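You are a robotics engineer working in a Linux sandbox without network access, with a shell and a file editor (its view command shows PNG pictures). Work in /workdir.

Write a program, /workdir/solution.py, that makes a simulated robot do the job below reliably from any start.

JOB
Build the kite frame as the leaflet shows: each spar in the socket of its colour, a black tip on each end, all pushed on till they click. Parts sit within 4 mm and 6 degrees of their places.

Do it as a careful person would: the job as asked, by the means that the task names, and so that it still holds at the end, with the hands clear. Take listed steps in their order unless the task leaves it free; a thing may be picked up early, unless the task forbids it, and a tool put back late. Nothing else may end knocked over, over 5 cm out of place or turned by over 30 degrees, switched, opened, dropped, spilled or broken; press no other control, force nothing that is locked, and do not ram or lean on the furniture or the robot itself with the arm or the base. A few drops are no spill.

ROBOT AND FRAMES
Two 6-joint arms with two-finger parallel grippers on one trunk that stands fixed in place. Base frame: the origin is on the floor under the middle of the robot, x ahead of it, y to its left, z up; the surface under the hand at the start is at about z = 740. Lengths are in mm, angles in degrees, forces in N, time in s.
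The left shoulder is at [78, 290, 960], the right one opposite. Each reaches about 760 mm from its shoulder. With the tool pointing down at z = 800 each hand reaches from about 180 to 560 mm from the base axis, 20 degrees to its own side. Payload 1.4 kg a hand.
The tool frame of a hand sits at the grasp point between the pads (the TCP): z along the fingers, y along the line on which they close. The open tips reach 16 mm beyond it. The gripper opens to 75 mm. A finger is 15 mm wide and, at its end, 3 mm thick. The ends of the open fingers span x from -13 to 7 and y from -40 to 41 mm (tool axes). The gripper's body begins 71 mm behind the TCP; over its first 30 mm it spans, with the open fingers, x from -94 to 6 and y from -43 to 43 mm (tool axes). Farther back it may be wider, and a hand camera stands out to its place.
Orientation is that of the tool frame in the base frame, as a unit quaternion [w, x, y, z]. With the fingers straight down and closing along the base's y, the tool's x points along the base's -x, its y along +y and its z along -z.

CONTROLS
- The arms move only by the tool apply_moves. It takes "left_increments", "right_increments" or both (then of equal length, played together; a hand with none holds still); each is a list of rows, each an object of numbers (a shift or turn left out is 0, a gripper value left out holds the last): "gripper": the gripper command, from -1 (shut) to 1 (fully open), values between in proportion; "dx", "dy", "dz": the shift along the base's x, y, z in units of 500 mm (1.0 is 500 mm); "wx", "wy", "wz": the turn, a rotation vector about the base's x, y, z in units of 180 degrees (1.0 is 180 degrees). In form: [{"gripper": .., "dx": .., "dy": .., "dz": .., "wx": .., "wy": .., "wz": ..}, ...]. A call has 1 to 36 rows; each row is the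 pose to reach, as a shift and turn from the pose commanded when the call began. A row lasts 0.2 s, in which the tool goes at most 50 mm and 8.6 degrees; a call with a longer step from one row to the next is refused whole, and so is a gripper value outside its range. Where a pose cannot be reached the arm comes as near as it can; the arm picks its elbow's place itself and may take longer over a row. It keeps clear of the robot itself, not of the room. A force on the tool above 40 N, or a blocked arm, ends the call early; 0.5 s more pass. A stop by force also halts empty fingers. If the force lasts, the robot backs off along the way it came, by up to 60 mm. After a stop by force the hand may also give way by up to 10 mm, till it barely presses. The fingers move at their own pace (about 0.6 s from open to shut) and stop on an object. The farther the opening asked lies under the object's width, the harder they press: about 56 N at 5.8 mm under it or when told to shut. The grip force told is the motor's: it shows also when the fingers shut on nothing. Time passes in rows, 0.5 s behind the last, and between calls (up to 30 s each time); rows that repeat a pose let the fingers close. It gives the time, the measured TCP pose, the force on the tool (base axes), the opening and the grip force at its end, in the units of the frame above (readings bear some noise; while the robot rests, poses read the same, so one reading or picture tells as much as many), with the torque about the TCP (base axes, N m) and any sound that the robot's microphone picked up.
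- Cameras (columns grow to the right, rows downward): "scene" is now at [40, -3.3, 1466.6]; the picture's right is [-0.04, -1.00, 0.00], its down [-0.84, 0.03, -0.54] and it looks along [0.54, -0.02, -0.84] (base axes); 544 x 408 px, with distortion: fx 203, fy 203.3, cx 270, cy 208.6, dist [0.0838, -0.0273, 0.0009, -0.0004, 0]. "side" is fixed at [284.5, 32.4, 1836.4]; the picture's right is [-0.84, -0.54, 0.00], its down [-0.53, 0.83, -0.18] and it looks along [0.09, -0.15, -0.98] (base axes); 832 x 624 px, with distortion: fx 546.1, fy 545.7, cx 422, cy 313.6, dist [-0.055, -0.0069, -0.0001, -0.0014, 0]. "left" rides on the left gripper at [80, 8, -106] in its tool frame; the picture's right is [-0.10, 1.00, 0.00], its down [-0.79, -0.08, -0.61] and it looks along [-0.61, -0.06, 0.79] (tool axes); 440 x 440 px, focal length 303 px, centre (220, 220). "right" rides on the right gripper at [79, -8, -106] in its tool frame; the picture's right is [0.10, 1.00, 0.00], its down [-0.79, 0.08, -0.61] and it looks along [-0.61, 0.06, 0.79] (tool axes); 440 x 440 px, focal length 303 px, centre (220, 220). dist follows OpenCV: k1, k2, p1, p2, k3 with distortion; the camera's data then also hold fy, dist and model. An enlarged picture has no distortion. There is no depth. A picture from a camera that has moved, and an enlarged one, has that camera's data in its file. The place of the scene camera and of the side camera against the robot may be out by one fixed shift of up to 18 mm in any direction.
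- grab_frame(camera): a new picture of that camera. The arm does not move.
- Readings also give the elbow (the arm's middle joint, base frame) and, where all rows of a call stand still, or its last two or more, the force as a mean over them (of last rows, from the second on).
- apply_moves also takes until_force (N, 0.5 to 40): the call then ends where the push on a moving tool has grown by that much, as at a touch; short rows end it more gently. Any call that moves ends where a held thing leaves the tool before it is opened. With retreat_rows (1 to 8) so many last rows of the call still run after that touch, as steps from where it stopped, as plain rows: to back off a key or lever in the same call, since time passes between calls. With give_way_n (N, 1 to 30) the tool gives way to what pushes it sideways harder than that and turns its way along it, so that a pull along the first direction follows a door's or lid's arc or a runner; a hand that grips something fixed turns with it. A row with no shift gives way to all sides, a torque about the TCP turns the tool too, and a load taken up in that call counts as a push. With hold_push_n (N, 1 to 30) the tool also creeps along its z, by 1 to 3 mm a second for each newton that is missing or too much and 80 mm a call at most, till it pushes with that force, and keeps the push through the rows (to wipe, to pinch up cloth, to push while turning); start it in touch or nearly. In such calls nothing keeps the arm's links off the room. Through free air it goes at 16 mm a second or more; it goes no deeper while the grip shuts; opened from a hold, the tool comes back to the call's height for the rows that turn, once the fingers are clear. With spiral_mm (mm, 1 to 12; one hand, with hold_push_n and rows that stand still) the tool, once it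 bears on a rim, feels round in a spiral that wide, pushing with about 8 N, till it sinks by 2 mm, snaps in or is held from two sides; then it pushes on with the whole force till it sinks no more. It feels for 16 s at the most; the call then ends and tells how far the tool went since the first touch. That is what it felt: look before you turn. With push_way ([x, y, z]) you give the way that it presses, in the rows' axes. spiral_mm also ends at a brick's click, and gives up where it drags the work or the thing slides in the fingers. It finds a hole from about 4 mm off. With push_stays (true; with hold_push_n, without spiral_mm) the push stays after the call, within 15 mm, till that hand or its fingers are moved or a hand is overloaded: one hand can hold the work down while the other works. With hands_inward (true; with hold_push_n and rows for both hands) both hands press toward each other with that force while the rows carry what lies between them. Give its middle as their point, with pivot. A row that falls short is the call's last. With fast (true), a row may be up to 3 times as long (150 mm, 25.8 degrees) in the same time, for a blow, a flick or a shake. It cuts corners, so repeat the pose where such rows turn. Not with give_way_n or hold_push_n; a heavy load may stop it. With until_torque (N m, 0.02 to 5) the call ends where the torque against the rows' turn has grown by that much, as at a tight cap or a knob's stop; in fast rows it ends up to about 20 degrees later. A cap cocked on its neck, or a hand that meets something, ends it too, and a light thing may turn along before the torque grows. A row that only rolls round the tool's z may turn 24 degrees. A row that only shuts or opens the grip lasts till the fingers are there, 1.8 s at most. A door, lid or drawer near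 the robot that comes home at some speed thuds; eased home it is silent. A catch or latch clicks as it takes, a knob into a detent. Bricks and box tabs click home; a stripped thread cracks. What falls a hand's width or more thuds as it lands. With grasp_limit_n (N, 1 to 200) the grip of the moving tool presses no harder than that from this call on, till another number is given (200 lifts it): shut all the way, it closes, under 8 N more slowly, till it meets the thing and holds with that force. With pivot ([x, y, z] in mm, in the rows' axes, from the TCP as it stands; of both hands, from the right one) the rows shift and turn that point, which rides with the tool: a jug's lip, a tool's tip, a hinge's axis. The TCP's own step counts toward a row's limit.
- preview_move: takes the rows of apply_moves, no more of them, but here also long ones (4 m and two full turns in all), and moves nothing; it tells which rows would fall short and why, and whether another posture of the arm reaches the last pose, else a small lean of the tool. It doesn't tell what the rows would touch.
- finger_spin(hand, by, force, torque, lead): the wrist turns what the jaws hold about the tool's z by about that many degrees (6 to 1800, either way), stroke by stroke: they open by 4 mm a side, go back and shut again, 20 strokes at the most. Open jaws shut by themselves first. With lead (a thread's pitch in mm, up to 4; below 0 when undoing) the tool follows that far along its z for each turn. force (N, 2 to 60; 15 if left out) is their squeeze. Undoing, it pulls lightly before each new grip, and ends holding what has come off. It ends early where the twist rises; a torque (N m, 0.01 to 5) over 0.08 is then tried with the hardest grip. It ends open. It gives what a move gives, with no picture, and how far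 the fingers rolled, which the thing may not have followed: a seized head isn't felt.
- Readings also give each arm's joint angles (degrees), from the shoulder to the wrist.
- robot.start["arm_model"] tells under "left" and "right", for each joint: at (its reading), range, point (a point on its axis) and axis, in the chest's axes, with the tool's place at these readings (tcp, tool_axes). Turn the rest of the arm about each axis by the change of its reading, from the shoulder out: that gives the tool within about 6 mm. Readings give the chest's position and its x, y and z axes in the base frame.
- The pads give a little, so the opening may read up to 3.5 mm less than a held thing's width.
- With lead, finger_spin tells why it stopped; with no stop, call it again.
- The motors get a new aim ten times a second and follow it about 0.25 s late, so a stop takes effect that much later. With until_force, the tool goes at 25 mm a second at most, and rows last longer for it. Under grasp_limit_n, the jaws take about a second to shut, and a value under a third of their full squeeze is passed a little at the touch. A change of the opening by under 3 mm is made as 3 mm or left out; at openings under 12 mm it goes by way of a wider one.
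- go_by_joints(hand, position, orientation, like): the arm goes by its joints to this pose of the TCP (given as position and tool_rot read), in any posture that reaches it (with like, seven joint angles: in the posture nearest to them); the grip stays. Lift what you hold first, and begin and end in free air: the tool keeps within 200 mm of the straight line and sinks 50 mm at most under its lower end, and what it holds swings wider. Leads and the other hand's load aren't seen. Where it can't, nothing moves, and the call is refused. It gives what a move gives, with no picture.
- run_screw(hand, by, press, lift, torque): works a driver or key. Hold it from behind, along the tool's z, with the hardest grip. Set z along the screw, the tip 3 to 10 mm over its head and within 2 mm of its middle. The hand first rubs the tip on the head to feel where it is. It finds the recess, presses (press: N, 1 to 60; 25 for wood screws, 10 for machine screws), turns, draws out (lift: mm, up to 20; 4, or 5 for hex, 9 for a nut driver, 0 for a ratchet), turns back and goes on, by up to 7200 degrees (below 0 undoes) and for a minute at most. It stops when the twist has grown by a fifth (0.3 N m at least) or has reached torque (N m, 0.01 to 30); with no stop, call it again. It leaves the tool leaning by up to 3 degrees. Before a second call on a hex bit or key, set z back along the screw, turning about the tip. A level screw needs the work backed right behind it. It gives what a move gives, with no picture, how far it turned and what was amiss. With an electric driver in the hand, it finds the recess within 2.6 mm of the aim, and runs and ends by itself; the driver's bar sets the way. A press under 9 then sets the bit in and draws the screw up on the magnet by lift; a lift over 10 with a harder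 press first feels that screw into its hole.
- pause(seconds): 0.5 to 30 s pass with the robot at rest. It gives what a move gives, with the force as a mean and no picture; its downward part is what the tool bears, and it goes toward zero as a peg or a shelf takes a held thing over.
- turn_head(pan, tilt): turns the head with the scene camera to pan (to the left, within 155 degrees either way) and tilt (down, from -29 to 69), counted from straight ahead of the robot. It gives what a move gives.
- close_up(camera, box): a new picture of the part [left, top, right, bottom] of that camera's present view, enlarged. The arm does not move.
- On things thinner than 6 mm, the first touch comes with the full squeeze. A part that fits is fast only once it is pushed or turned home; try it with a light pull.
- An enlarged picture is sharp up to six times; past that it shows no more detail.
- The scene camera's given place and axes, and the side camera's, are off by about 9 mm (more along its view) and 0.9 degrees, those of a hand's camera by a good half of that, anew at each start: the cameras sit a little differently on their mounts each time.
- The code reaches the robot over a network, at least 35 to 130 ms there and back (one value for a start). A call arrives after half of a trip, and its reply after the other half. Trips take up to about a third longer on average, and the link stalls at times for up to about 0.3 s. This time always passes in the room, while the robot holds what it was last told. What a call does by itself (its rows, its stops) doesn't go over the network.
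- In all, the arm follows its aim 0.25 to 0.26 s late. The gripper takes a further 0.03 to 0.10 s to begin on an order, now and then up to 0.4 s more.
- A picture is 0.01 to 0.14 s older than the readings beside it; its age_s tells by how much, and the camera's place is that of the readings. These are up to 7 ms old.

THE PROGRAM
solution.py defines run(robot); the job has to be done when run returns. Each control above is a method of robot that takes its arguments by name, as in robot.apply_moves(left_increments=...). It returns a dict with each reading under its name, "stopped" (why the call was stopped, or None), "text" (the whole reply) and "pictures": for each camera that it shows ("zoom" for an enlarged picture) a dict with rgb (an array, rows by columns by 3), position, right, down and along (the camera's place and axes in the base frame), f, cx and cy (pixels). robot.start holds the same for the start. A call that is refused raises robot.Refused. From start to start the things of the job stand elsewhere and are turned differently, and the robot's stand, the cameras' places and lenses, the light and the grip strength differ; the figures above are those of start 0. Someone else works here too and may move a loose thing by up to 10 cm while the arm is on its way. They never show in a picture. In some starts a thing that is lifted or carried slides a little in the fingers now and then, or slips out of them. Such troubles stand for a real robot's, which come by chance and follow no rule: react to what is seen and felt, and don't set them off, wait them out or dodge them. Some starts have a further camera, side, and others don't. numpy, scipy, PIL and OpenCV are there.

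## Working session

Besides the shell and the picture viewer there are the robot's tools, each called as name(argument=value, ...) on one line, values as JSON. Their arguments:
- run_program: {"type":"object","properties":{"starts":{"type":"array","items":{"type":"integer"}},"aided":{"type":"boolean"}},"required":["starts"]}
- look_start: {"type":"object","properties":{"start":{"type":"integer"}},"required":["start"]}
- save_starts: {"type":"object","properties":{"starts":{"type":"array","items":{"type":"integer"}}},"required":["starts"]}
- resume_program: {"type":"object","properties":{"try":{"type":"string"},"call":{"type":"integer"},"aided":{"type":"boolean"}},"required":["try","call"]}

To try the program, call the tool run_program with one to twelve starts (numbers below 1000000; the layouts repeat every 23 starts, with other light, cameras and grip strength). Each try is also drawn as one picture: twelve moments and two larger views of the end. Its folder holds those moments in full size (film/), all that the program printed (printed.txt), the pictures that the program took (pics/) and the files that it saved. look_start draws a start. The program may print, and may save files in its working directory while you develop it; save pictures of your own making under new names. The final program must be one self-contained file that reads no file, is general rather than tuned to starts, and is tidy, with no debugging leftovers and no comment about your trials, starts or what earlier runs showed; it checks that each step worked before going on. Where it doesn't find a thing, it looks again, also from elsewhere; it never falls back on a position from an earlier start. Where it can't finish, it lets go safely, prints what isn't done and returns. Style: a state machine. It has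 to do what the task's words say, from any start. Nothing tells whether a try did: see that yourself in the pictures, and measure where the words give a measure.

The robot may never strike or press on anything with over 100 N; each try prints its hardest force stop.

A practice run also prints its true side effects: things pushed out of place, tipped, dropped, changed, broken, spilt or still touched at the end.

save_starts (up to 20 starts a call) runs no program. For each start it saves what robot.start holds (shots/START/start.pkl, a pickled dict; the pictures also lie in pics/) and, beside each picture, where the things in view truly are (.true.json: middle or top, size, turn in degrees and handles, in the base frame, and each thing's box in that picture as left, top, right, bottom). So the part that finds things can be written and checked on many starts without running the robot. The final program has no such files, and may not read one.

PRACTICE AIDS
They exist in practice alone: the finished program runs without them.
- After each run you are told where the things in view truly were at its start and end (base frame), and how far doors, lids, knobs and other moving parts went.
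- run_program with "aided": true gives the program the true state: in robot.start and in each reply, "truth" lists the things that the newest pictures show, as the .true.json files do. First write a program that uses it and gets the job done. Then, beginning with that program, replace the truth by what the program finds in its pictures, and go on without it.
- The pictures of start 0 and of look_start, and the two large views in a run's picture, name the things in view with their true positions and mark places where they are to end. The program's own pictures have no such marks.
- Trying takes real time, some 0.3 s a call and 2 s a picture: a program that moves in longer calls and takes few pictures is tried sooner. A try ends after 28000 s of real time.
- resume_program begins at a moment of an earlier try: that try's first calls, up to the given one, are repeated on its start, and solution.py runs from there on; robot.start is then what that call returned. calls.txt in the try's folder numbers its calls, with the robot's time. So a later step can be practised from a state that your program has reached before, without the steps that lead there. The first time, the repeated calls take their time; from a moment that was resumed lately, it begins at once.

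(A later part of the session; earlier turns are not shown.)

```bash
cd /workdir/dev; cat k_job.py
```

```text
# ----------------------------------------------------------- the state machine
class Job:
    """Each state is a method that does one step, checks it and gives the next state.

    The left hand holds the frame by its fin and the right hand fits the parts. A part that cannot be taken
    in its working grasp where it lies is first laid on the bare table, turned to suit that grasp.
    """
    PATIENCE = 14  # troubles that one step of the leaflet may have

    def __init__(self, robot):
        self.rig, self.table = Rig(robot), TableMap()
        self.holder, self.fitter = self.rig.hands['left'], self.rig.hands['right']
        self.loose, self.fitted, self.troubles, self.scans = [], [], 0, 0
        self.uncalibrated = list(self.rig.hands.values())
        self.part = self.user = self.hand = self.grasp = None  # what is fetched, for which hand, by which, and how
        self.seat, self.misses, self.clicks = None, 0, 0  # the seat's pose in the holding hand; clicks before this step

    def run(self):
        state = self.survey
        while state and self.troubles < self.PATIENCE:
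            try:
                state = state()
            except (Trouble, self.rig.robot.Refused) as trouble:
                print(f'{state.__name__}: {trouble}')
                state, self.troubles = self.recover, self.troubles + 1
        if state:
            self.give_up()
        self.finish()

    # .......................................................... what is left to do
    @property
    def steps(self):
        return [step for step in LEAFLET if step not in self.fitted]

    def wanted(self):
        """How many parts of each name are still to be taken from the table."""
        names = collections.Counter(['cross'] + [colour if sort == 'spar' else sort for sort, colour in self.steps])
        return names - collections.Counter(hand.load.name for hand in self.rig.hands.values() if hand.load)

    def missing(self):
        return self.wanted() - collections.Counter(part.name for part in self.loose)

    def nearest(self, name, hand):
        """The loose part of that name that the hand gets most easily."""
        return min((part for part in self.loose if part.name == name), default=None,
                   key=lambda part: self.reach(hand, part) - 500 * part.laid)

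    @staticmethod
    def reach(hand, part):
        return np.linalg.norm((part.spot - hand.arm.base)[:2])

    def choose(self):
        for hand in (self.fitter, self.holder):
            if hand.load and not (hand.working and self.holder.load):
                self.hand, self.user = hand, self.holder if hand.load.sort == 'cross' else self.fitter
                return self.lay
        if not self.steps:
            return self.put_down if self.holder.load else None
        if self.holder.load and self.fitter.load:
            return self.present
        sort, colour = self.steps[0]
        self.part, self.user = self.nearest(colour if sort == 'spar' else sort, self.fitter), self.fitter
        if not self.holder.load:
            frame = self.nearest('cross', self.holder)
            beyond = [part for part in self.loose if part.name != 'cross' and part.name in self.wanted() and not part.laid
                      and (part.awkward or self.reach(self.fitter, part) > max(self.reach(self.holder, part), 520))]
            self.part, self.user = (beyond[0], self.fitter) if beyond and frame and frame.known else (frame, self.holder)
        if self.part is None:
            raise Trouble('a part is missing')
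        return self.plan if self.part.known else self.inspect

    # ............................................................. finding the parts
    def park(self, hand):
        distance, angle = pose_gap(hand.T, parking(hand))
        if distance > 30 or angle > 8:
            self.rig.travel(hand, parking(hand))

    def parked(self, hand, with_frame=False):
        """The balls of an arm as it waits, with its present load or with the whole frame."""
        if with_frame:
            body = Body(hand, 7, carry(inverse(WORKING['cross'].T), frame_balls(LEAFLET)))
            return body.at(hand.arm.joints(FRAME_PARK @ WORKING['cross'].T))
        return hand.body().at(hand.arm.joints(parking(hand)))

    def covers(self, margin):
        """Balls over all that hides the table or is known not to be a new find."""
        known = [carry(part.T, part.balls()) + [0, 0, 0, 14] for part in self.loose if part.known and part.fitted]
        return np.vstack([self.rig.covers(margin)] + known)

    def note(self, views):
        """Adds the missing parts that the views of one camera show to the list of loose parts."""
        before, missing = list(self.loose), self.missing()
        for view in views:
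            for name, spot in sightings(view, self.covers(0)):
                apart = [np.linalg.norm(part.spot - spot) - (38 if part in before or name != 'tip' else 12)
                         for part in self.loose if part.name == name]
                if name in missing and min(apart, default=1) > 0 and (name != 'tip' or recognise(view, name, spot, 10)):
                    self.loose.append(Part(name, spot, self.fitted if name == 'cross' else []))

    def survey(self):
        """Searches the table through the fixed cameras, in enlarged tiles."""
        for hand in self.rig.hands.values():
            self.park(hand)
        self.loose = [part for part in self.loose if part.known]
        for camera, whole in self.rig.fixed.items():
            pixels = whole.project(place(inverse(whole.T), self.table.points[8:-8, 12:-12]))
            pixels = pixels[whole.inside(pixels)]
            size = min(whole.size[0], 0.5 * whole.size[0] * whole.f / np.linalg.norm(whole.T[:3, 3] - (450, 0, TABLE_Z)) * 1.6)
            size = np.round(whole.size * size / whole.size[0])
            low, high = pixels.min(0), np.maximum(pixels.max(0) - size, pixels.min(0))
            counts = np.ceil((high - low) / (0.8 * size)).astype(int) + 1
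            views = []
            for corner in itertools.product(*map(np.linspace, low, high, counts)):
                corner = np.minimum(np.round(corner), whole.size - size)
                if ((pixels > corner + 0.1 * size) & (pixels < corner + 0.9 * size)).all(1).any():
                    views.append(self.rig.close_up(camera, [*corner, *(corner + size)]))
                    self.table.update(camera, views[-1], self.rig.covers(30))
            self.note(views)
            if not self.missing():
                break
        return self.calibrate if self.uncalibrated else self.scan

    def calibrate(self):
        """Finds each hand camera's true place from the fingertips, seen against the bare table."""
        hand, distances = self.uncalibrated[0], self.distances()
        reach = np.linalg.norm(self.table.points - hand.arm.base, axis=-1)
        score = distances - 0.3 * np.abs(reach - 470) + self.rig.random.normal(size=reach.shape) * 10 * self.troubles
        spot = self.table.points.reshape(-1, 3)[score.argmax()]
        for distance in (130, 230, 180):  # each puts the hand's shadow elsewhere
            T = viewpoint(hand, spot, distance, self.parked(self.rig.other(hand)), 25 - 0.7 * distance)
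            error = None if T is None else camera_error(self.visit(hand, T), hand.T, hand.width)
            if error is not None:
                hand.camera_error = error
                self.park(self.uncalibrated.pop(0))
                return self.calibrate if self.uncalibrated else self.scan
        raise Trouble('the fingertips are not seen clearly')

    def scan(self):
        """Looks for what the fixed cameras have missed with the hands' cameras, patch by patch."""
        patches = [np.array([x, y, LYING_Z]) for x, ys in ((400, (400, 140, -140, -400)), (600, (-400, -140, 140, 400))) for y in ys]
        for _ in patches:
            if not self.missing():
                break
            spot, self.scans = patches[self.scans % len(patches)], self.scans + 1
            hand, T = self.spectator(spot, 210, self.holder if spot[1] > 0 else self.fitter)
            if hand:
                self.note([self.visit(hand, T)])
        if self.missing() and self.holder.load:
            return self.put_down
        return self.choose

    def spectator(self, spot, distance, preferred):
        """An empty hand that can look at a spot, and its pose for that."""
        for hand in (preferred, self.rig.other(preferred)):
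            T = None if hand.load else viewpoint(hand, spot, distance, self.parked(self.rig.other(hand)))
            if T is not None:
                return hand, T
        return None, None

    def visit(self, hand, T):
        self.park(self.rig.other(hand))
        hand.opening = 75
        self.rig.travel(hand, T)
        return self.rig.look(hand)

    def inspect(self):
        """Goes near a part to see exactly where and how it lies."""
        part = self.part
        for hand in self.rig.hands.values():  # things lie well clear of the walls
            hand.wall = np.clip(SIDE[hand.name] * part.spot[1] + 130, hand.wall, NEAREST_WALL + 120)
        nearer = min(self.rig.hands.values(), key=lambda hand: self.reach(hand, part) - 120 * (hand is self.user))
        hand, T = self.spectator(part.spot, 130, nearer)
        if hand is None and self.holder.load:
            part.laid, part.awkward = False, True
            return self.put_down
        self.loose.remove(part)
        if hand is None:
            raise Trouble(f'the {part.name} cannot be looked at')
        others = [other.spot for other in self.loose if other.known and other.name == part.name]
        spots = [spot for name, spot in sightings(self.visit(hand, T), self.covers(0)) if name == part.name
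                 and all(np.linalg.norm(spot - other) > 25 for other in others)]
        for spot in sorted(spots, key=lambda spot: np.linalg.norm(spot - part.spot))[:2] + [part.spot]:
            view = self.rig.look(hand, np.array([[*spot, SORTS[part.sort].radius + 30]]))
            fit = recognise(view, part.name, spot, 28, [hand.fingers()])
            if fit:
                part.T, part.known, part.laid = upright(part.sort, fit.T), True, False
                self.loose = [part] + [other for other in self.loose if other.known or not part.explains(other)]
                return self.choose
        raise Trouble(f'the {part.name} is not where it was seen')

    # ...................................................... picking up and laying down
    def distances(self, without=None):
        balls = [carry(part.T, part.balls()) if part.known else np.array([[*part.spot, SORTS[part.sort].radius + 12]])
                 for part in self.loose if part is not without]
        return self.table.distances(np.vstack(balls + [np.zeros((0, 4))]))

    def lay_plan(self, hand, part, grasp, user):
        uses = [(hand, grasp, self.parked(self.rig.other(hand)))]
        if user:
            uses.append((user, WORKING[part.sort], self.parked(self.rig.other(user), user is self.fitter)))
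        return plan_lay(self.table, self.distances(part), part, uses)

    def plan(self):
        """Chooses the hand and the grasp: the working grasp if it can be had, else one to move the part with."""
        part, user = self.part, self.user
        if part.sort == 'cross' or (part.laid and self.holder.load):
            self.hand, self.grasp = user, WORKING[part.sort]
            if pick_spare(user, part, self.grasp, self.parked(self.rig.other(user))) > 4:
                return self.pick
        options, self.troubles = [], self.troubles + part.laid
        for hand in (hand for hand in self.rig.hands.values() if not hand.load):
            other = self.parked(self.rig.other(hand))
            for cost, grasp in fetching_grasps(part.name, (0, -5, 5)[part.fumbles % 3]):
                room = pick_spare(hand, part, grasp, other)
                if room > 4:
                    cost += 6 * (hand is not user) + 5 * min(part.fumbles, 3) * self.rig.random.normal()
                    options.append((cost - min(room, 22), hand, grasp))
        plans = []
        for cost, hand, grasp in sorted(options, key=lambda option: option[0]):
            plan = self.lay_plan(hand, part, laying(grasp.T, grasp.width), user)
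            plans += [(cost - plan[0], hand, grasp)] if plan else []
            if len(plans) == 4:
                break
        if plans:
            _, self.hand, self.grasp = min(plans, key=lambda plan: plan[0])
            return self.pick
        if self.holder.load:
            part.laid, part.awkward = False, True
            return self.put_down
        part.known = False
        raise Trouble(f'no hand can take the {part.name}')

    def locate(self, hand, part, spread):
        """Corrects the pose of a part that lies in front of the hand; gives how far off it was, or None."""
        before, sort = part.T, SORTS[part.sort]
        view = self.rig.look(hand, np.array([[*part.spot, sort.radius + spread]]))
        guesses = [before] + [before @ END_FOR_END] * (part.sort == 'tip')
        fit = max((track(view, SHAPES[part.name], guess, spread, 14, [hand.fingers()]) for guess in guesses),
                  key=lambda fit: fit.support)
        if fit.support < SURE:
            return None
        part.T = upright(part.sort, fit.T)
        if part.T[:3, 0] @ before[:3, 0] < 0 and self.grasp is not WORKING[part.sort]:
            self.grasp, before = self.grasp._replace(T=END_FOR_END @ self.grasp.T), before @ END_FOR_END
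        return pose_gap(before, part.T)

    def pick(self):
        rig, hand, part, grasp = self.rig, self.hand, self.part, self.grasp
        self.park(rig.other(hand))
        hand.opening, part.fumbles = grasp.opening, part.fumbles + 1
        far = approach(part.sort, part.T, grasp)[0]
        rig.travel(hand, far, settle=True)
        for spread in (32, 12, 10, 10):
            gap, grasp = self.locate(hand, part, spread), self.grasp
            if gap is None or gap[1] > 25:
                rig.slide(hand, far)
                part.known = gap is not None
                raise Trouble(f'the {part.name} does not lie as expected')
            if spread < 32 and gap[0] < 6:
                break
            rig.slide(hand, approach(part.sort, part.T, grasp)[1], shake=WOBBLE, learn=0.6)
        _, near, tool = approach(part.sort, part.T, grasp)
        rig.slide(hand, tool, stride=6, shake=SHIVER)
        rig.grip(hand, 0)
        if abs(hand.width - grasp.width) > 2.2:
            width = hand.width
            rig.grip(hand, grasp.opening)
            rig.slide(hand, near, far)
            part.known = False
            raise Trouble(f'the fingers stopped at {width} mm on the {part.name}')
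        self.loose.remove(part)
        part.fumbles = 0
        hand.load, hand.load_pose, hand.working = part, inverse(grasp.T), grasp is WORKING[part.sort]
        lifted, up, back = way_out(hand.body(), tool)
        rig.slide(hand, lifted, stride=6)
        rig.slide(hand, up, back, slack=20)
        return self.choose

    def put_down(self):
        self.troubles += 1
        self.hand, self.user = self.holder, self.holder if self.steps else None
        return self.lay

    def lay(self):
        """Lays the hand's load on a bare spot where the hand that needs it next can take it."""
        rig, hand, part = self.rig, self.hand, self.hand.load
        self.park(rig.other(hand))
        for camera, whole in rig.fixed.items():
            self.table.update(camera, rig.close_up(camera, [0, 0, *whole.size]), rig.covers(30))
        grasp = laying(inverse(hand.load_pose), hand.width)
        plan = self.lay_plan(hand, part, grasp, self.user) or self.lay_plan(hand, part, grasp, None)
        if plan is None:
            raise Trouble(f'there is no room for the {part.name}')
        tool = plan[1] @ grasp.T
        lifted, up, _ = way_out(hand.body(), tool)
        rig.travel(hand, up, settle=True)
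        if part.fitted:  # held loosely, the frame settles on the table without bending its joints
            rig.slide(hand, shift(z=28) @ tool, stride=14)
            rig.grip(hand, 0, LOOSE_GRIP)
            rig.slide(hand, shift(z=-8) @ tool, stride=3)
        else:
            rig.slide(hand, lifted, stride=14)
            rig.slide(hand, shift(z=-5) @ tool, stride=4, shake=SHIVER)
        part.T, part.laid, hand.load = plan[1], True, None
        self.loose.append(part)
        rig.grip(hand, grasp.opening)
        rig.slide(hand, *way_back(tool), stride=14)
        return self.survey if self.missing() and part.sort == 'cross' else self.choose
```

```bash
cd /workdir/dev; cat g_motion.py; cat h_plans.py
```

```text
# ------------------------------------------------------------ planning moves
LEVERS = np.array([450.0, 450.0, 400.0, 250.0, 220.0, 150.0])  # mm of travel per radian of each joint
FRONT_X, NEAREST_WALL = 700.0, 480.0
PLATE_X, PLATE_Z = 158.0, 865.0  # the front and the top of the plate that carries the arms
POSTS = np.array([[60.0, 300, 70], [60, -300, 70], [0, 0, 55]])  # x, y and radius of the robot's columns


class Hand:
    """One arm: what it reads, what it was last told, and what it carries."""

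    def __init__(self, name, start):
        joints = np.array(start['arm_model'][name]['point'])
        self.name, self.arm = name, Arm(np.add(start['chest position'], [*joints[0, :2], joints[1, 2]]))
        self.read(start)
        self.mount = inverse(self.T) @ View(start['pictures'][name], TABLE_TINT).T
        self.camera_error, self.wall = np.zeros(3), NEAREST_WALL
        self.aim, self.lead, self.opening = self.q, np.zeros(6), self.width
        self.load, self.load_pose, self.working = None, None, False  # working: the load is held fit for fitting

    def read(self, reply):
        w, x, y, z = reply[self.name + '_tool_rot']
        self.T = pose(Rotation.from_quat([x, y, z, w]).as_matrix(), reply[self.name + '_position'])
        self.q = self.arm.joints(self.T, nearest=True)
        self.width = reply[self.name + '_gripper_width']

    def increments(self, rows):
        """Rows of joint angles as the robot takes them: shifts and turns from the pose last told."""
        told, units = self.arm.tool(self.aim), np.repeat([500, np.pi], 3)
        return [dict(zip(('dx', 'dy', 'dz', 'wx', 'wy', 'wz'), (difference(T, told) / units).tolist()),
                     gripper=min(self.opening / 37.5 - 1, 1.0)) for T in self.arm.tool(np.array(rows))]

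    def body(self):
        load = None if self.load is None else carry(self.load_pose, self.load.balls())
        return Body(self, max(self.width, self.opening), load)

    def fingers(self):
        return finger_shape(self.width), self.T

    def push(self, force, point):
        """How far the joints' aims must lead for the tool to push with that force at that point."""
        twist = np.cross(point - self.T[:3, 3], force)
        return self.arm.jacobian(self.q).T @ np.concatenate([force, twist]) / STIFFNESS


class Body:
    """An arm with its hand and load, covered by balls that allow for the error of the readings."""

    def __init__(self, hand, opening, load=None):
        self.arm, self.side, self.wall = hand.arm, SIDE[hand.name], hand.wall
        self.balls = hand_balls(opening, self.side)
        self.far = len(self.balls) - 1  # the camera and the load can meet the hand's own arm
        if load is not None:
            self.balls = np.vstack([self.balls, load])
        self.balls[:, 3] += 0.07 * np.linalg.norm(self.balls[:, :3], axis=1)

    def at(self, q):
        """The balls of hand and load, those of the links, and the line that the robot itself keeps clear."""
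        _, elbow, wrist, hand, T = self.arm.chain(q)
        line = np.stack([elbow, (elbow + wrist) / 2, (elbow + 3 * wrist) / 4, wrist, hand], -2)
        return carry(T, self.balls), link_balls(self.arm, q), np.concatenate([line, 0 * line[..., :1]], -1)

    def margins(self, q, other):
        """What is left to the clutter, the leaflet, the walls, the robot and the joints' limits; `other` is from at()."""
        room, q = joint_room(q), np.nan_to_num(q)
        own, links, line = self.at(q)
        x, y, z, r = np.moveaxis(np.concatenate([own, links[..., :10, :]], -2), -1, 0)
        posts = np.linalg.norm(own[..., None, :2] - POSTS[:, :2], axis=-1) - POSTS[:, 2] - own[..., 3:]
        return np.stack([(z - r).min(-1) - CLUTTER_Z, FRONT_X - (x + r).max(-1),
                         (np.where(y * self.side > 0, self.wall, NEAREST_WALL) - np.abs(y) - r).min(-1),
                         np.minimum(x - r + 120, np.maximum(x - r - PLATE_X, z - r - PLATE_Z)).min(-1), posts.min((-1, -2)),
                         ball_gap(own[..., self.far:, :], links[..., 5:, :]),
                         ball_gap(np.concatenate([own, links], -2), np.concatenate(other[:2], -2)) - 8,
                         ball_gap(line, other[2]) - 170, 4 * (room - 3)], -1)


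def plan_path(body, start, goal, other, random):
    """Joint waypoints from start to goal that keep their margins, or None; grows a tree from each end."""
    least = np.minimum(body.margins(np.array([start, goal]), other).min(0), 0) - 2

    def length(a, b):
        return np.linalg.norm((a - b) * LEVERS, axis=-1)

    def advance(a, b):
        """How far the straight way from a to b is clear, from 0 to 1."""
        parts = np.linspace(0, 1, int(length(a, b) / 14) + 2)
        clear = (body.margins(a + parts[:, None] * (b - a), other) >= least).all(1)
        return 1.0 if clear.all() else parts[max(clear.argmin() - 2, 0)]

    def grow(tree, target):
        nearest = int(length(np.array([q for q, _ in tree]), target).argmin())
        part = advance(tree[nearest][0], target)
        if part > 0:
            tree.append((tree[nearest][0] + part * (target - tree[nearest][0]), nearest))
        return part

    def branch(tree):
        nodes, index = [], len(tree) - 1
        while index is not None:
            q, index = tree[index]
            nodes.append(q)
        return nodes

    if advance(start, goal) == 1:
        return [goal]
    trees = [[(start, None)], [(goal, None)]]
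    for attempt in range(700):
        first, second = trees[attempt % 2], trees[1 - attempt % 2]
        target = start + random.random() * (goal - start) + random.normal(size=6) * min(60 + attempt, 300) / LEVERS
        if grow(first, target) > 0 and grow(second, first[-1][0]) == 1:
            break
    else:
        return None
    path = branch(trees[0])[::-1] + branch(trees[1])[1:]
    for _ in range(25):
        i, j = sorted(random.integers(len(path) - 1, size=2))
        a, b = (path[k] + random.random() * (path[k + 1] - path[k]) for k in (i, j))
        if i < j and advance(a, b) == 1:
            path[i + 1:j + 1] = [a, b]
    return path[1:]


def joint_rows(arm, start, waypoints, stride):
    """Waypoints with so many points between them that no row goes farther than `stride` mm or 8 degrees."""
    rows = []
    for a, b in zip([start] + list(waypoints), waypoints):
        poses = arm.tool(np.linspace(a, b, 9))
        distance, angle = np.max([pose_gap(A, B) for A, B in zip(poses, poses[1:])], axis=0) * 8
        rows += list(np.linspace(a, b, int(max(distance / stride, angle / 8)) + 2)[1:])
    return rows


# ------------------------------------------------------------ driving the robot
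DEAD_BAND = np.radians([0.25, 0.8, -1.0, 0.5, 0.4, 0.5])
WOBBLE = (3, -2.6, 2.2, -1.9, 1.6, -1.3, 1, -0.7, 0.4, 0)  # a dying shake that works the friction out of the joints
SHIVER = (2, -1.7, 1.4, -1.1, 0.8, -0.5, 0)
TREMOR = (1.3, -1.3, 1, -0.7, 0)  # gentle enough for the end of a long spar
EASE = (0.35, 0.6, 0.8, 0.93, 1, 1)
FIRM_GRIP, LOOSE_GRIP = 200, 4


class Trouble(Exception):
    """A step has not worked."""


class Rig:
    """The robot: moves in joint space, and pictures as views."""

    def __init__(self, robot):
        self.robot, self.random = robot, np.random.default_rng(1)
        self.clicks = 0  # joints heard to go home, less those heard to pop out
        self.hands = {name: Hand(name, robot.start) for name in SIDE}
        self.tints = {name: table_tint(picture['rgb']) for name, picture in robot.start['pictures'].items()}
        self.fixed = {name: View(picture, self.tints[name]) for name, picture in robot.start['pictures'].items()
                      if name not in SIDE}

    def other(self, hand):
        return self.hands[OTHER[hand.name]]

    def play(self, paths, strict=True, **options):
        """Plays rows of joint angles for one or both hands; tells whether all of them were reached."""
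        whole, count = True, max(len(rows) for rows in paths.values())
        for first in range(0, count, 36):
            chunks = {hand: rows[first:first + 36] for hand, rows in paths.items()}
            reply = self.robot.apply_moves(**{hand.name + '_increments': hand.increments(rows) for hand, rows in chunks.items()},
                                           **options)
            sounds = ' '.join(re.findall(r'heard: .*', reply['text']))
            self.clicks += sounds.count('snap') + sounds.count('click') - sounds.count('pop')
            for hand in self.hands.values():
                hand.read(reply)
            short = [int(row) for rows in re.findall(r'as the arm can: row ([\d, ]+)', reply['text']) for row in rows.split(',')]
            for hand, rows in chunks.items():
                hand.aim = rows[min(short) - 1] if short and len(paths) > 1 else rows[-1]  # two hands stop at a short row
                if reply['stopped'] or (len(paths) == 1 and len(rows) in short):
                    hand.aim, hand.lead = hand.q, np.zeros(6)
            whole &= not (reply['stopped'] or short)
            if strict and not whole:
                raise Trouble(f"a move was cut short: {reply['stopped'] or 'out of reach'}")
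            if any(hand.load and hand.width < 2 for hand in self.hands.values()):
                raise Trouble('a part has slipped from the fingers')
            if reply['stopped']:
                break
        return whole

    def follow(self, hand, waypoints, stride, shake, learn):
        """Goes through joint waypoints and shakes in at the last; `learn` is how much of the miss to make up for."""
        rows = joint_rows(hand.arm, hand.aim, [q + hand.lead for q in waypoints], stride)
        rows += joint_rows(hand.arm, rows[-1], [rows[-1] + size * DEAD_BAND for size in shake], 48)
        self.play({hand: [within_limits(row, 0.3) for row in rows]})
        hand.lead = hand.lead + learn * (waypoints[-1] - hand.q)

    def slide(self, hand, *poses, stride=20, shake=(), learn=0.0, slack=4.0):
        """Moves the tool in straight lines through the poses, which it may miss by `slack` mm for want of reach."""
        waypoints = []
        for A, B in zip((hand.arm.tool(hand.aim - hand.lead),) + poses, poses):
            count = int(max(np.divide(pose_gap(A, B), (stride, 6)))) + 1
            for T in (blend(A, B, (i + 1) / count) for i in range(count)):
                waypoints.append(within_limits(hand.arm.joints(T, nearest=True), 1))
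                if pose_gap(hand.arm.tool(waypoints[-1]), T)[0] > slack:
                    raise Trouble('a pose is out of reach')
        self.follow(hand, waypoints, 1.2 * stride, shake, learn)

    def close_in(self, hand, T, beyond):
        """Comes to a pose from behind, so that each joint's friction is taken up for going on toward `beyond`."""
        goal = hand.arm.joints(T, nearest=True)
        onward = hand.arm.joints(beyond, nearest=True) - goal
        slack = np.sign(onward) * np.abs(DEAD_BAND)
        back, end = goal + hand.lead - 2 * slack - 0.7 * onward, goal + hand.lead + slack
        rows = joint_rows(hand.arm, hand.aim, [back, back], 25) + [back + part * (end - back) for part in EASE]
        self.play({hand: rows})
        hand.lead = hand.lead + 0.85 * (goal - hand.q)

    def travel(self, hand, T, settle=False):
        """Takes the tool through free air to a pose."""
        goal, body, other = within_limits(hand.arm.joints(T, nearest=True), 4), hand.body(), self.other(hand)
        other, path = other.body().at(other.q), None
        if body.margins(goal, other)[2:].min() > -18:
            path = plan_path(body, hand.aim - hand.lead, goal, other, self.random)
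        if path is None:
            raise Trouble('there is no clear way')
        self.follow(hand, path, 40, WOBBLE if settle else (), 0.8 * settle)

    def grip(self, hand, opening, force=FIRM_GRIP):
        hand.opening = opening
        self.play({hand: [hand.aim] * 2}, grasp_limit_n=force)

    def covers(self, margin):
        """Balls over both arms and their loads."""
        balls = np.vstack([balls for hand in self.hands.values() for balls in hand.body().at(hand.q)[:2]])
        return balls + [0, 0, 0, margin]

    def close_up(self, camera, box):
        picture = self.robot.close_up(camera=camera, box=[int(edge) for edge in box])['pictures']['zoom']
        hand = self.hands.get(camera)
        return View(picture, self.tints[camera], hand.T[:3, :3] @ hand.camera_error if hand else (0, 0, 0))

    def look(self, hand, balls=None):
        """A picture of a hand's camera, enlarged as far as it still shows the balls."""
        if balls is None:
            picture = self.robot.grab_frame(camera=hand.name)['pictures'][hand.name]
            return View(picture, self.tints[hand.name], hand.T[:3, :3] @ hand.camera_error)
        whole = View(self.robot.start['pictures'][hand.name], TABLE_TINT)
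        points = place(inverse(hand.T @ shift(*hand.camera_error) @ hand.mount), balls[:, :3])
        pixels, reach = whole.project(points), whole.f * balls[:, 3:] / np.maximum(points[:, 2:], 30)
        low, high = (pixels - reach).min(0).clip(0, whole.size), (pixels + reach).max(0).clip(0, whole.size)
        side = int(np.clip((high - low).max(), 100, whole.size.min()))
        corner = np.round((low + high - side) / 2).clip(0, whole.size - side)
        return self.close_up(hand.name, [*corner, *(corner + side)])


# ------------------------------------------------------- grasps and postures
Grasp = collections.namedtuple('Grasp', 'T opening width lead')


def grasp_at(point, yaw, pitch, below, opening, width, lead=(0, 0, 0), roll=0.0):
    """A grasp at a point of a part, the fingers ending `below` mm under it; a pitch below 0 reaches farther."""
    sine, cosine = np.sin(np.radians(pitch)), np.cos(np.radians(pitch))
    depth = FINGER_END - (below - max(-5 * sine, 6 * sine)) / cosine
    axes = turn(EZ, yaw) @ turn(EX, roll) @ DOWN @ turn(EY, pitch)
    return Grasp(pose(axes, point) @ shift(-2, 0, -depth), opening, width, shift(*lead))


# The grasps for fitting. Plug and mouth point to the camera's side, and the fingers are pressed onto the
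# table or the hub, so that the depth of the grasp is known; the lead allows for their sliding as they press.
WORKING = {'cross': grasp_at([0, 0, 18], 0, 0, 8, 26, 7.0, (0, 0, -4.5)),
           'spar': grasp_at([42, 0, 0], 0, 15, 4.8, 24, 4.8, (-3, 0, -4.5)),
           'tip': grasp_at([10, 0, 0], 0, 10, 7, 30, 12.8, (-3.5, 0, -4.5))}


def fetching_grasps(name, aside):
    """The grasps that take a part from its rest, each with its cost; `aside` shifts them along a spar."""
    for pitch, roll, yaw in itertools.product((10, 0, -10, -20, -28, -35, -41, -47), (0, 10, -10, 20, -20), (0, 180)):
        cost = abs(pitch) / 3 + abs(roll) * 0.7
        if name == 'cross' and roll == 0:
            yield cost, grasp_at([0, 0, 18], yaw, pitch, 8, 26, 7.0, (0, 0, -2))
        elif name in SPAR_LENGTH:
            yield cost + yaw / 18, grasp_at([BETWEEN_RIBS[name] + aside + (3 if yaw else -3), 0, 0], yaw, pitch, 7.5, 24, 4.8, roll=roll)
        elif name == 'tip':
            yield cost, grasp_at([13, 0, 0], yaw + 90, pitch, 6.5, 42, 25.0 + abs(roll) / 15, roll=roll)
            yield cost + 15, grasp_at([10, 0, 0], yaw, pitch, 5, 26, 12.8, roll=roll)


def laying(T, width):
    """The grasp by which a part is laid down; a flat one is raised a little, to keep the camera off the table."""
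    return Grasp(T @ pose(turn(EY, max(0.0, -38 - np.degrees(np.arcsin(T[2, 0]))))), width + 18, width, shift())


def approach(sort, T, grasp):
    """The tool's poses for a far look, a near look and the grasp itself; T may be a stack."""
    far = grasp.T.copy()
    far[:3, 3] = SORTS[sort].middle - far[:3, :3] @ [5, 0, 100]
    return T @ far, T @ grasp.lead @ grasp.T @ shift(z=-25), T @ grasp.lead @ grasp.T


def way_out(body, T):
    """From a tool pose at the table: straight up, on until clear of all clutter, and back from the leaflet."""
    x, _, z, r = carry(T, body.balls).T
    inward = 20 * unit((body.arm.base - T[:3, 3])[:2]) * (joint_room(body.arm.joints(shift(z=60) @ T)) < 15)
    up = shift(*inward, max(40.0, CLUTTER_Z + 6 - (z - r).min())) @ T
    return shift(z=14) @ T, up, shift(x=min(0.0, FRONT_X - (x + r).max() - inward[0])) @ up


def way_back(T):
    """From a tool pose at the table, with open fingers: off the part, then up."""
    return T @ shift(z=-25), shift(z=45) @ T @ shift(z=-25)


def spare(body, tools, other):
    """For stacks of tool poses at the table: the degrees left in the joints, or -90 where the arm does not fit."""
    q = body.arm.joints(tools)
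    camera = carry(tools, body.balls[body.far:body.far + 1])[..., 0, :]
    fits = (body.margins(q, other)[..., 2:].min(-1) >= 0) & (camera[..., 2] - camera[..., 3] > TABLE_Z)
    return np.where(fits, joint_room(q), -90.0)


def pick_spare(hand, part, grasp, other):
    tools = approach(part.sort, part.T, grasp)
    body = Body(hand, grasp.opening)
    return spare(body, np.array(tools + way_out(body, tools[2])), other).min()


def plan_lay(table, distances, part, uses):
    """The best bare spot for a part: its score and pose, or None. A use is (hand, grasp, the other arm)."""
    x, y, yaw = np.meshgrid(np.arange(200, 640, 20), np.arange(-480, 481, 20), np.radians(np.arange(0, 360, 15)))
    poses = np.tile(shift(z=TABLE_Z + SORTS[part.sort].lying), (x.size, 1, 1))
    poses[:, :3, :3], poses[:, 0, 3], poses[:, 1, 3] = axis_turns(2, yaw.ravel()), x.ravel(), y.ravel()
    score = np.zeros(len(poses))
    for hand, grasp, _ in uses:
        joints = np.min([joint_room(hand.arm.joints(T)) for T in approach(part.sort, poses, grasp)[::2]], axis=0)
        poses, score = poses[joints > 7], (score + np.minimum(joints, 25))[joints > 7]
    room = table.room(distances, carry(poses, part.balls()))
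    for hand, grasp, _ in uses:
        room = np.minimum(room, table.room(distances, carry(poses @ grasp.T, Body(hand, grasp.opening).balls)) + 5)
    score += np.minimum(room, 45) + 0.2 * np.minimum(room, 80)
    for batch in np.array_split(np.argsort(-score)[:3000], 30):
        good = room[batch] > -12
        for hand, grasp, other in uses:
            body = Body(hand, grasp.opening, carry(inverse(grasp.T), part.balls()))
            far, _, tool = approach(part.sort, poses[batch], grasp)
            good &= (spare(body, tool, other) > 7) & (spare(body, shift(z=70) @ tool, other) > 5)
            for T in (far, *way_back(tool)):
                good &= spare(Body(hand, grasp.opening), T, other) > 4
        if good.any():
            return score[batch[good.argmax()]], poses[batch[good.argmax()]]
    return None


def viewpoint(hand, spot, distance, other, aside=0):
    """A tool pose from which the hand's camera sees a spot, as steeply as the reach allows, or None."""
    azimuth = np.degrees(np.arctan2(*(spot - hand.arm.base)[1::-1]))
    for pitch, yaw in itertools.product(range(10, -51, -10), (0, 40, -40, 80, -80)):
        R = turn(EZ, azimuth + yaw) @ DOWN @ turn(EY, pitch)
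        T = pose(R, spot - R @ [aside, 0, distance])
        q = hand.arm.joints(T)
        if joint_room(q) > 8 and Body(hand, 75).margins(q, other).min() >= 0:
            return T
    return None


# Postures in which the two arms, the frame and the part keep clear of each other, for the left hand holding
# the frame: the hub's place, the yaw, pitch and roll of the seat, and the right hand's roll about the seat.
POSTURES = {('spar', 'yellow'): (487, 186, 840, -91, -29, 0, 85),
            ('spar', 'blue'): (315, 18, 843, -32, -4, -51, 98),
            ('spar', 'green'): (432, 64, 832, -51, -9, 0, 61),
            ('spar', 'red'): (315, 14, 931, -24, -7, -57, 109),
            ('tip', 'yellow'): (489, 199, 919, -94, -21, 12, 72),
            ('tip', 'blue'): (356, 120, 847, -56, -6, 2, 44),
            ('tip', 'green'): (346, 145, 852, -40, -5, -1, 53),
            ('tip', 'red'): (300, 0, 935, -28, -5, -52, 96)}
Seating = collections.namedtuple('Seating', 'depth forces shake')
SEATING = {'spar': Seating(PLUG_LENGTH, (19, 23, 26), SHIVER), 'tip': Seating(TIP_DEPTH, (23, 25, 27), TREMOR)}
BACK = shift(z=-55)
FRAME_PARK = pose(turn(EZ, 35), (330, 305, 845))


def posture(sort, colour):
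    """The frame's pose for a step, and that of the part when it just meets its seat."""
    *hub, yaw, pitch, roll, part_roll = POSTURES[sort, colour]
    frame = pose(turn(EZ, yaw) @ turn(EY, pitch) @ turn(EX, roll) @ turn(EZ, -SOCKET_YAW[colour]), hub)
    return frame, frame @ seat_in_frame(sort, colour) @ pose(turn(EX, part_roll))


def parking(hand):
    """Where a hand waits, out of the other's way and the cameras'."""
    if hand.name == 'left' and hand.load and hand.load.sort == 'cross':
        return FRAME_PARK @ WORKING['cross'].T
    side = SIDE[hand.name]
    return pose(turn(EZ, -10 * side) @ DOWN, (250, 400 * side, 960))
```

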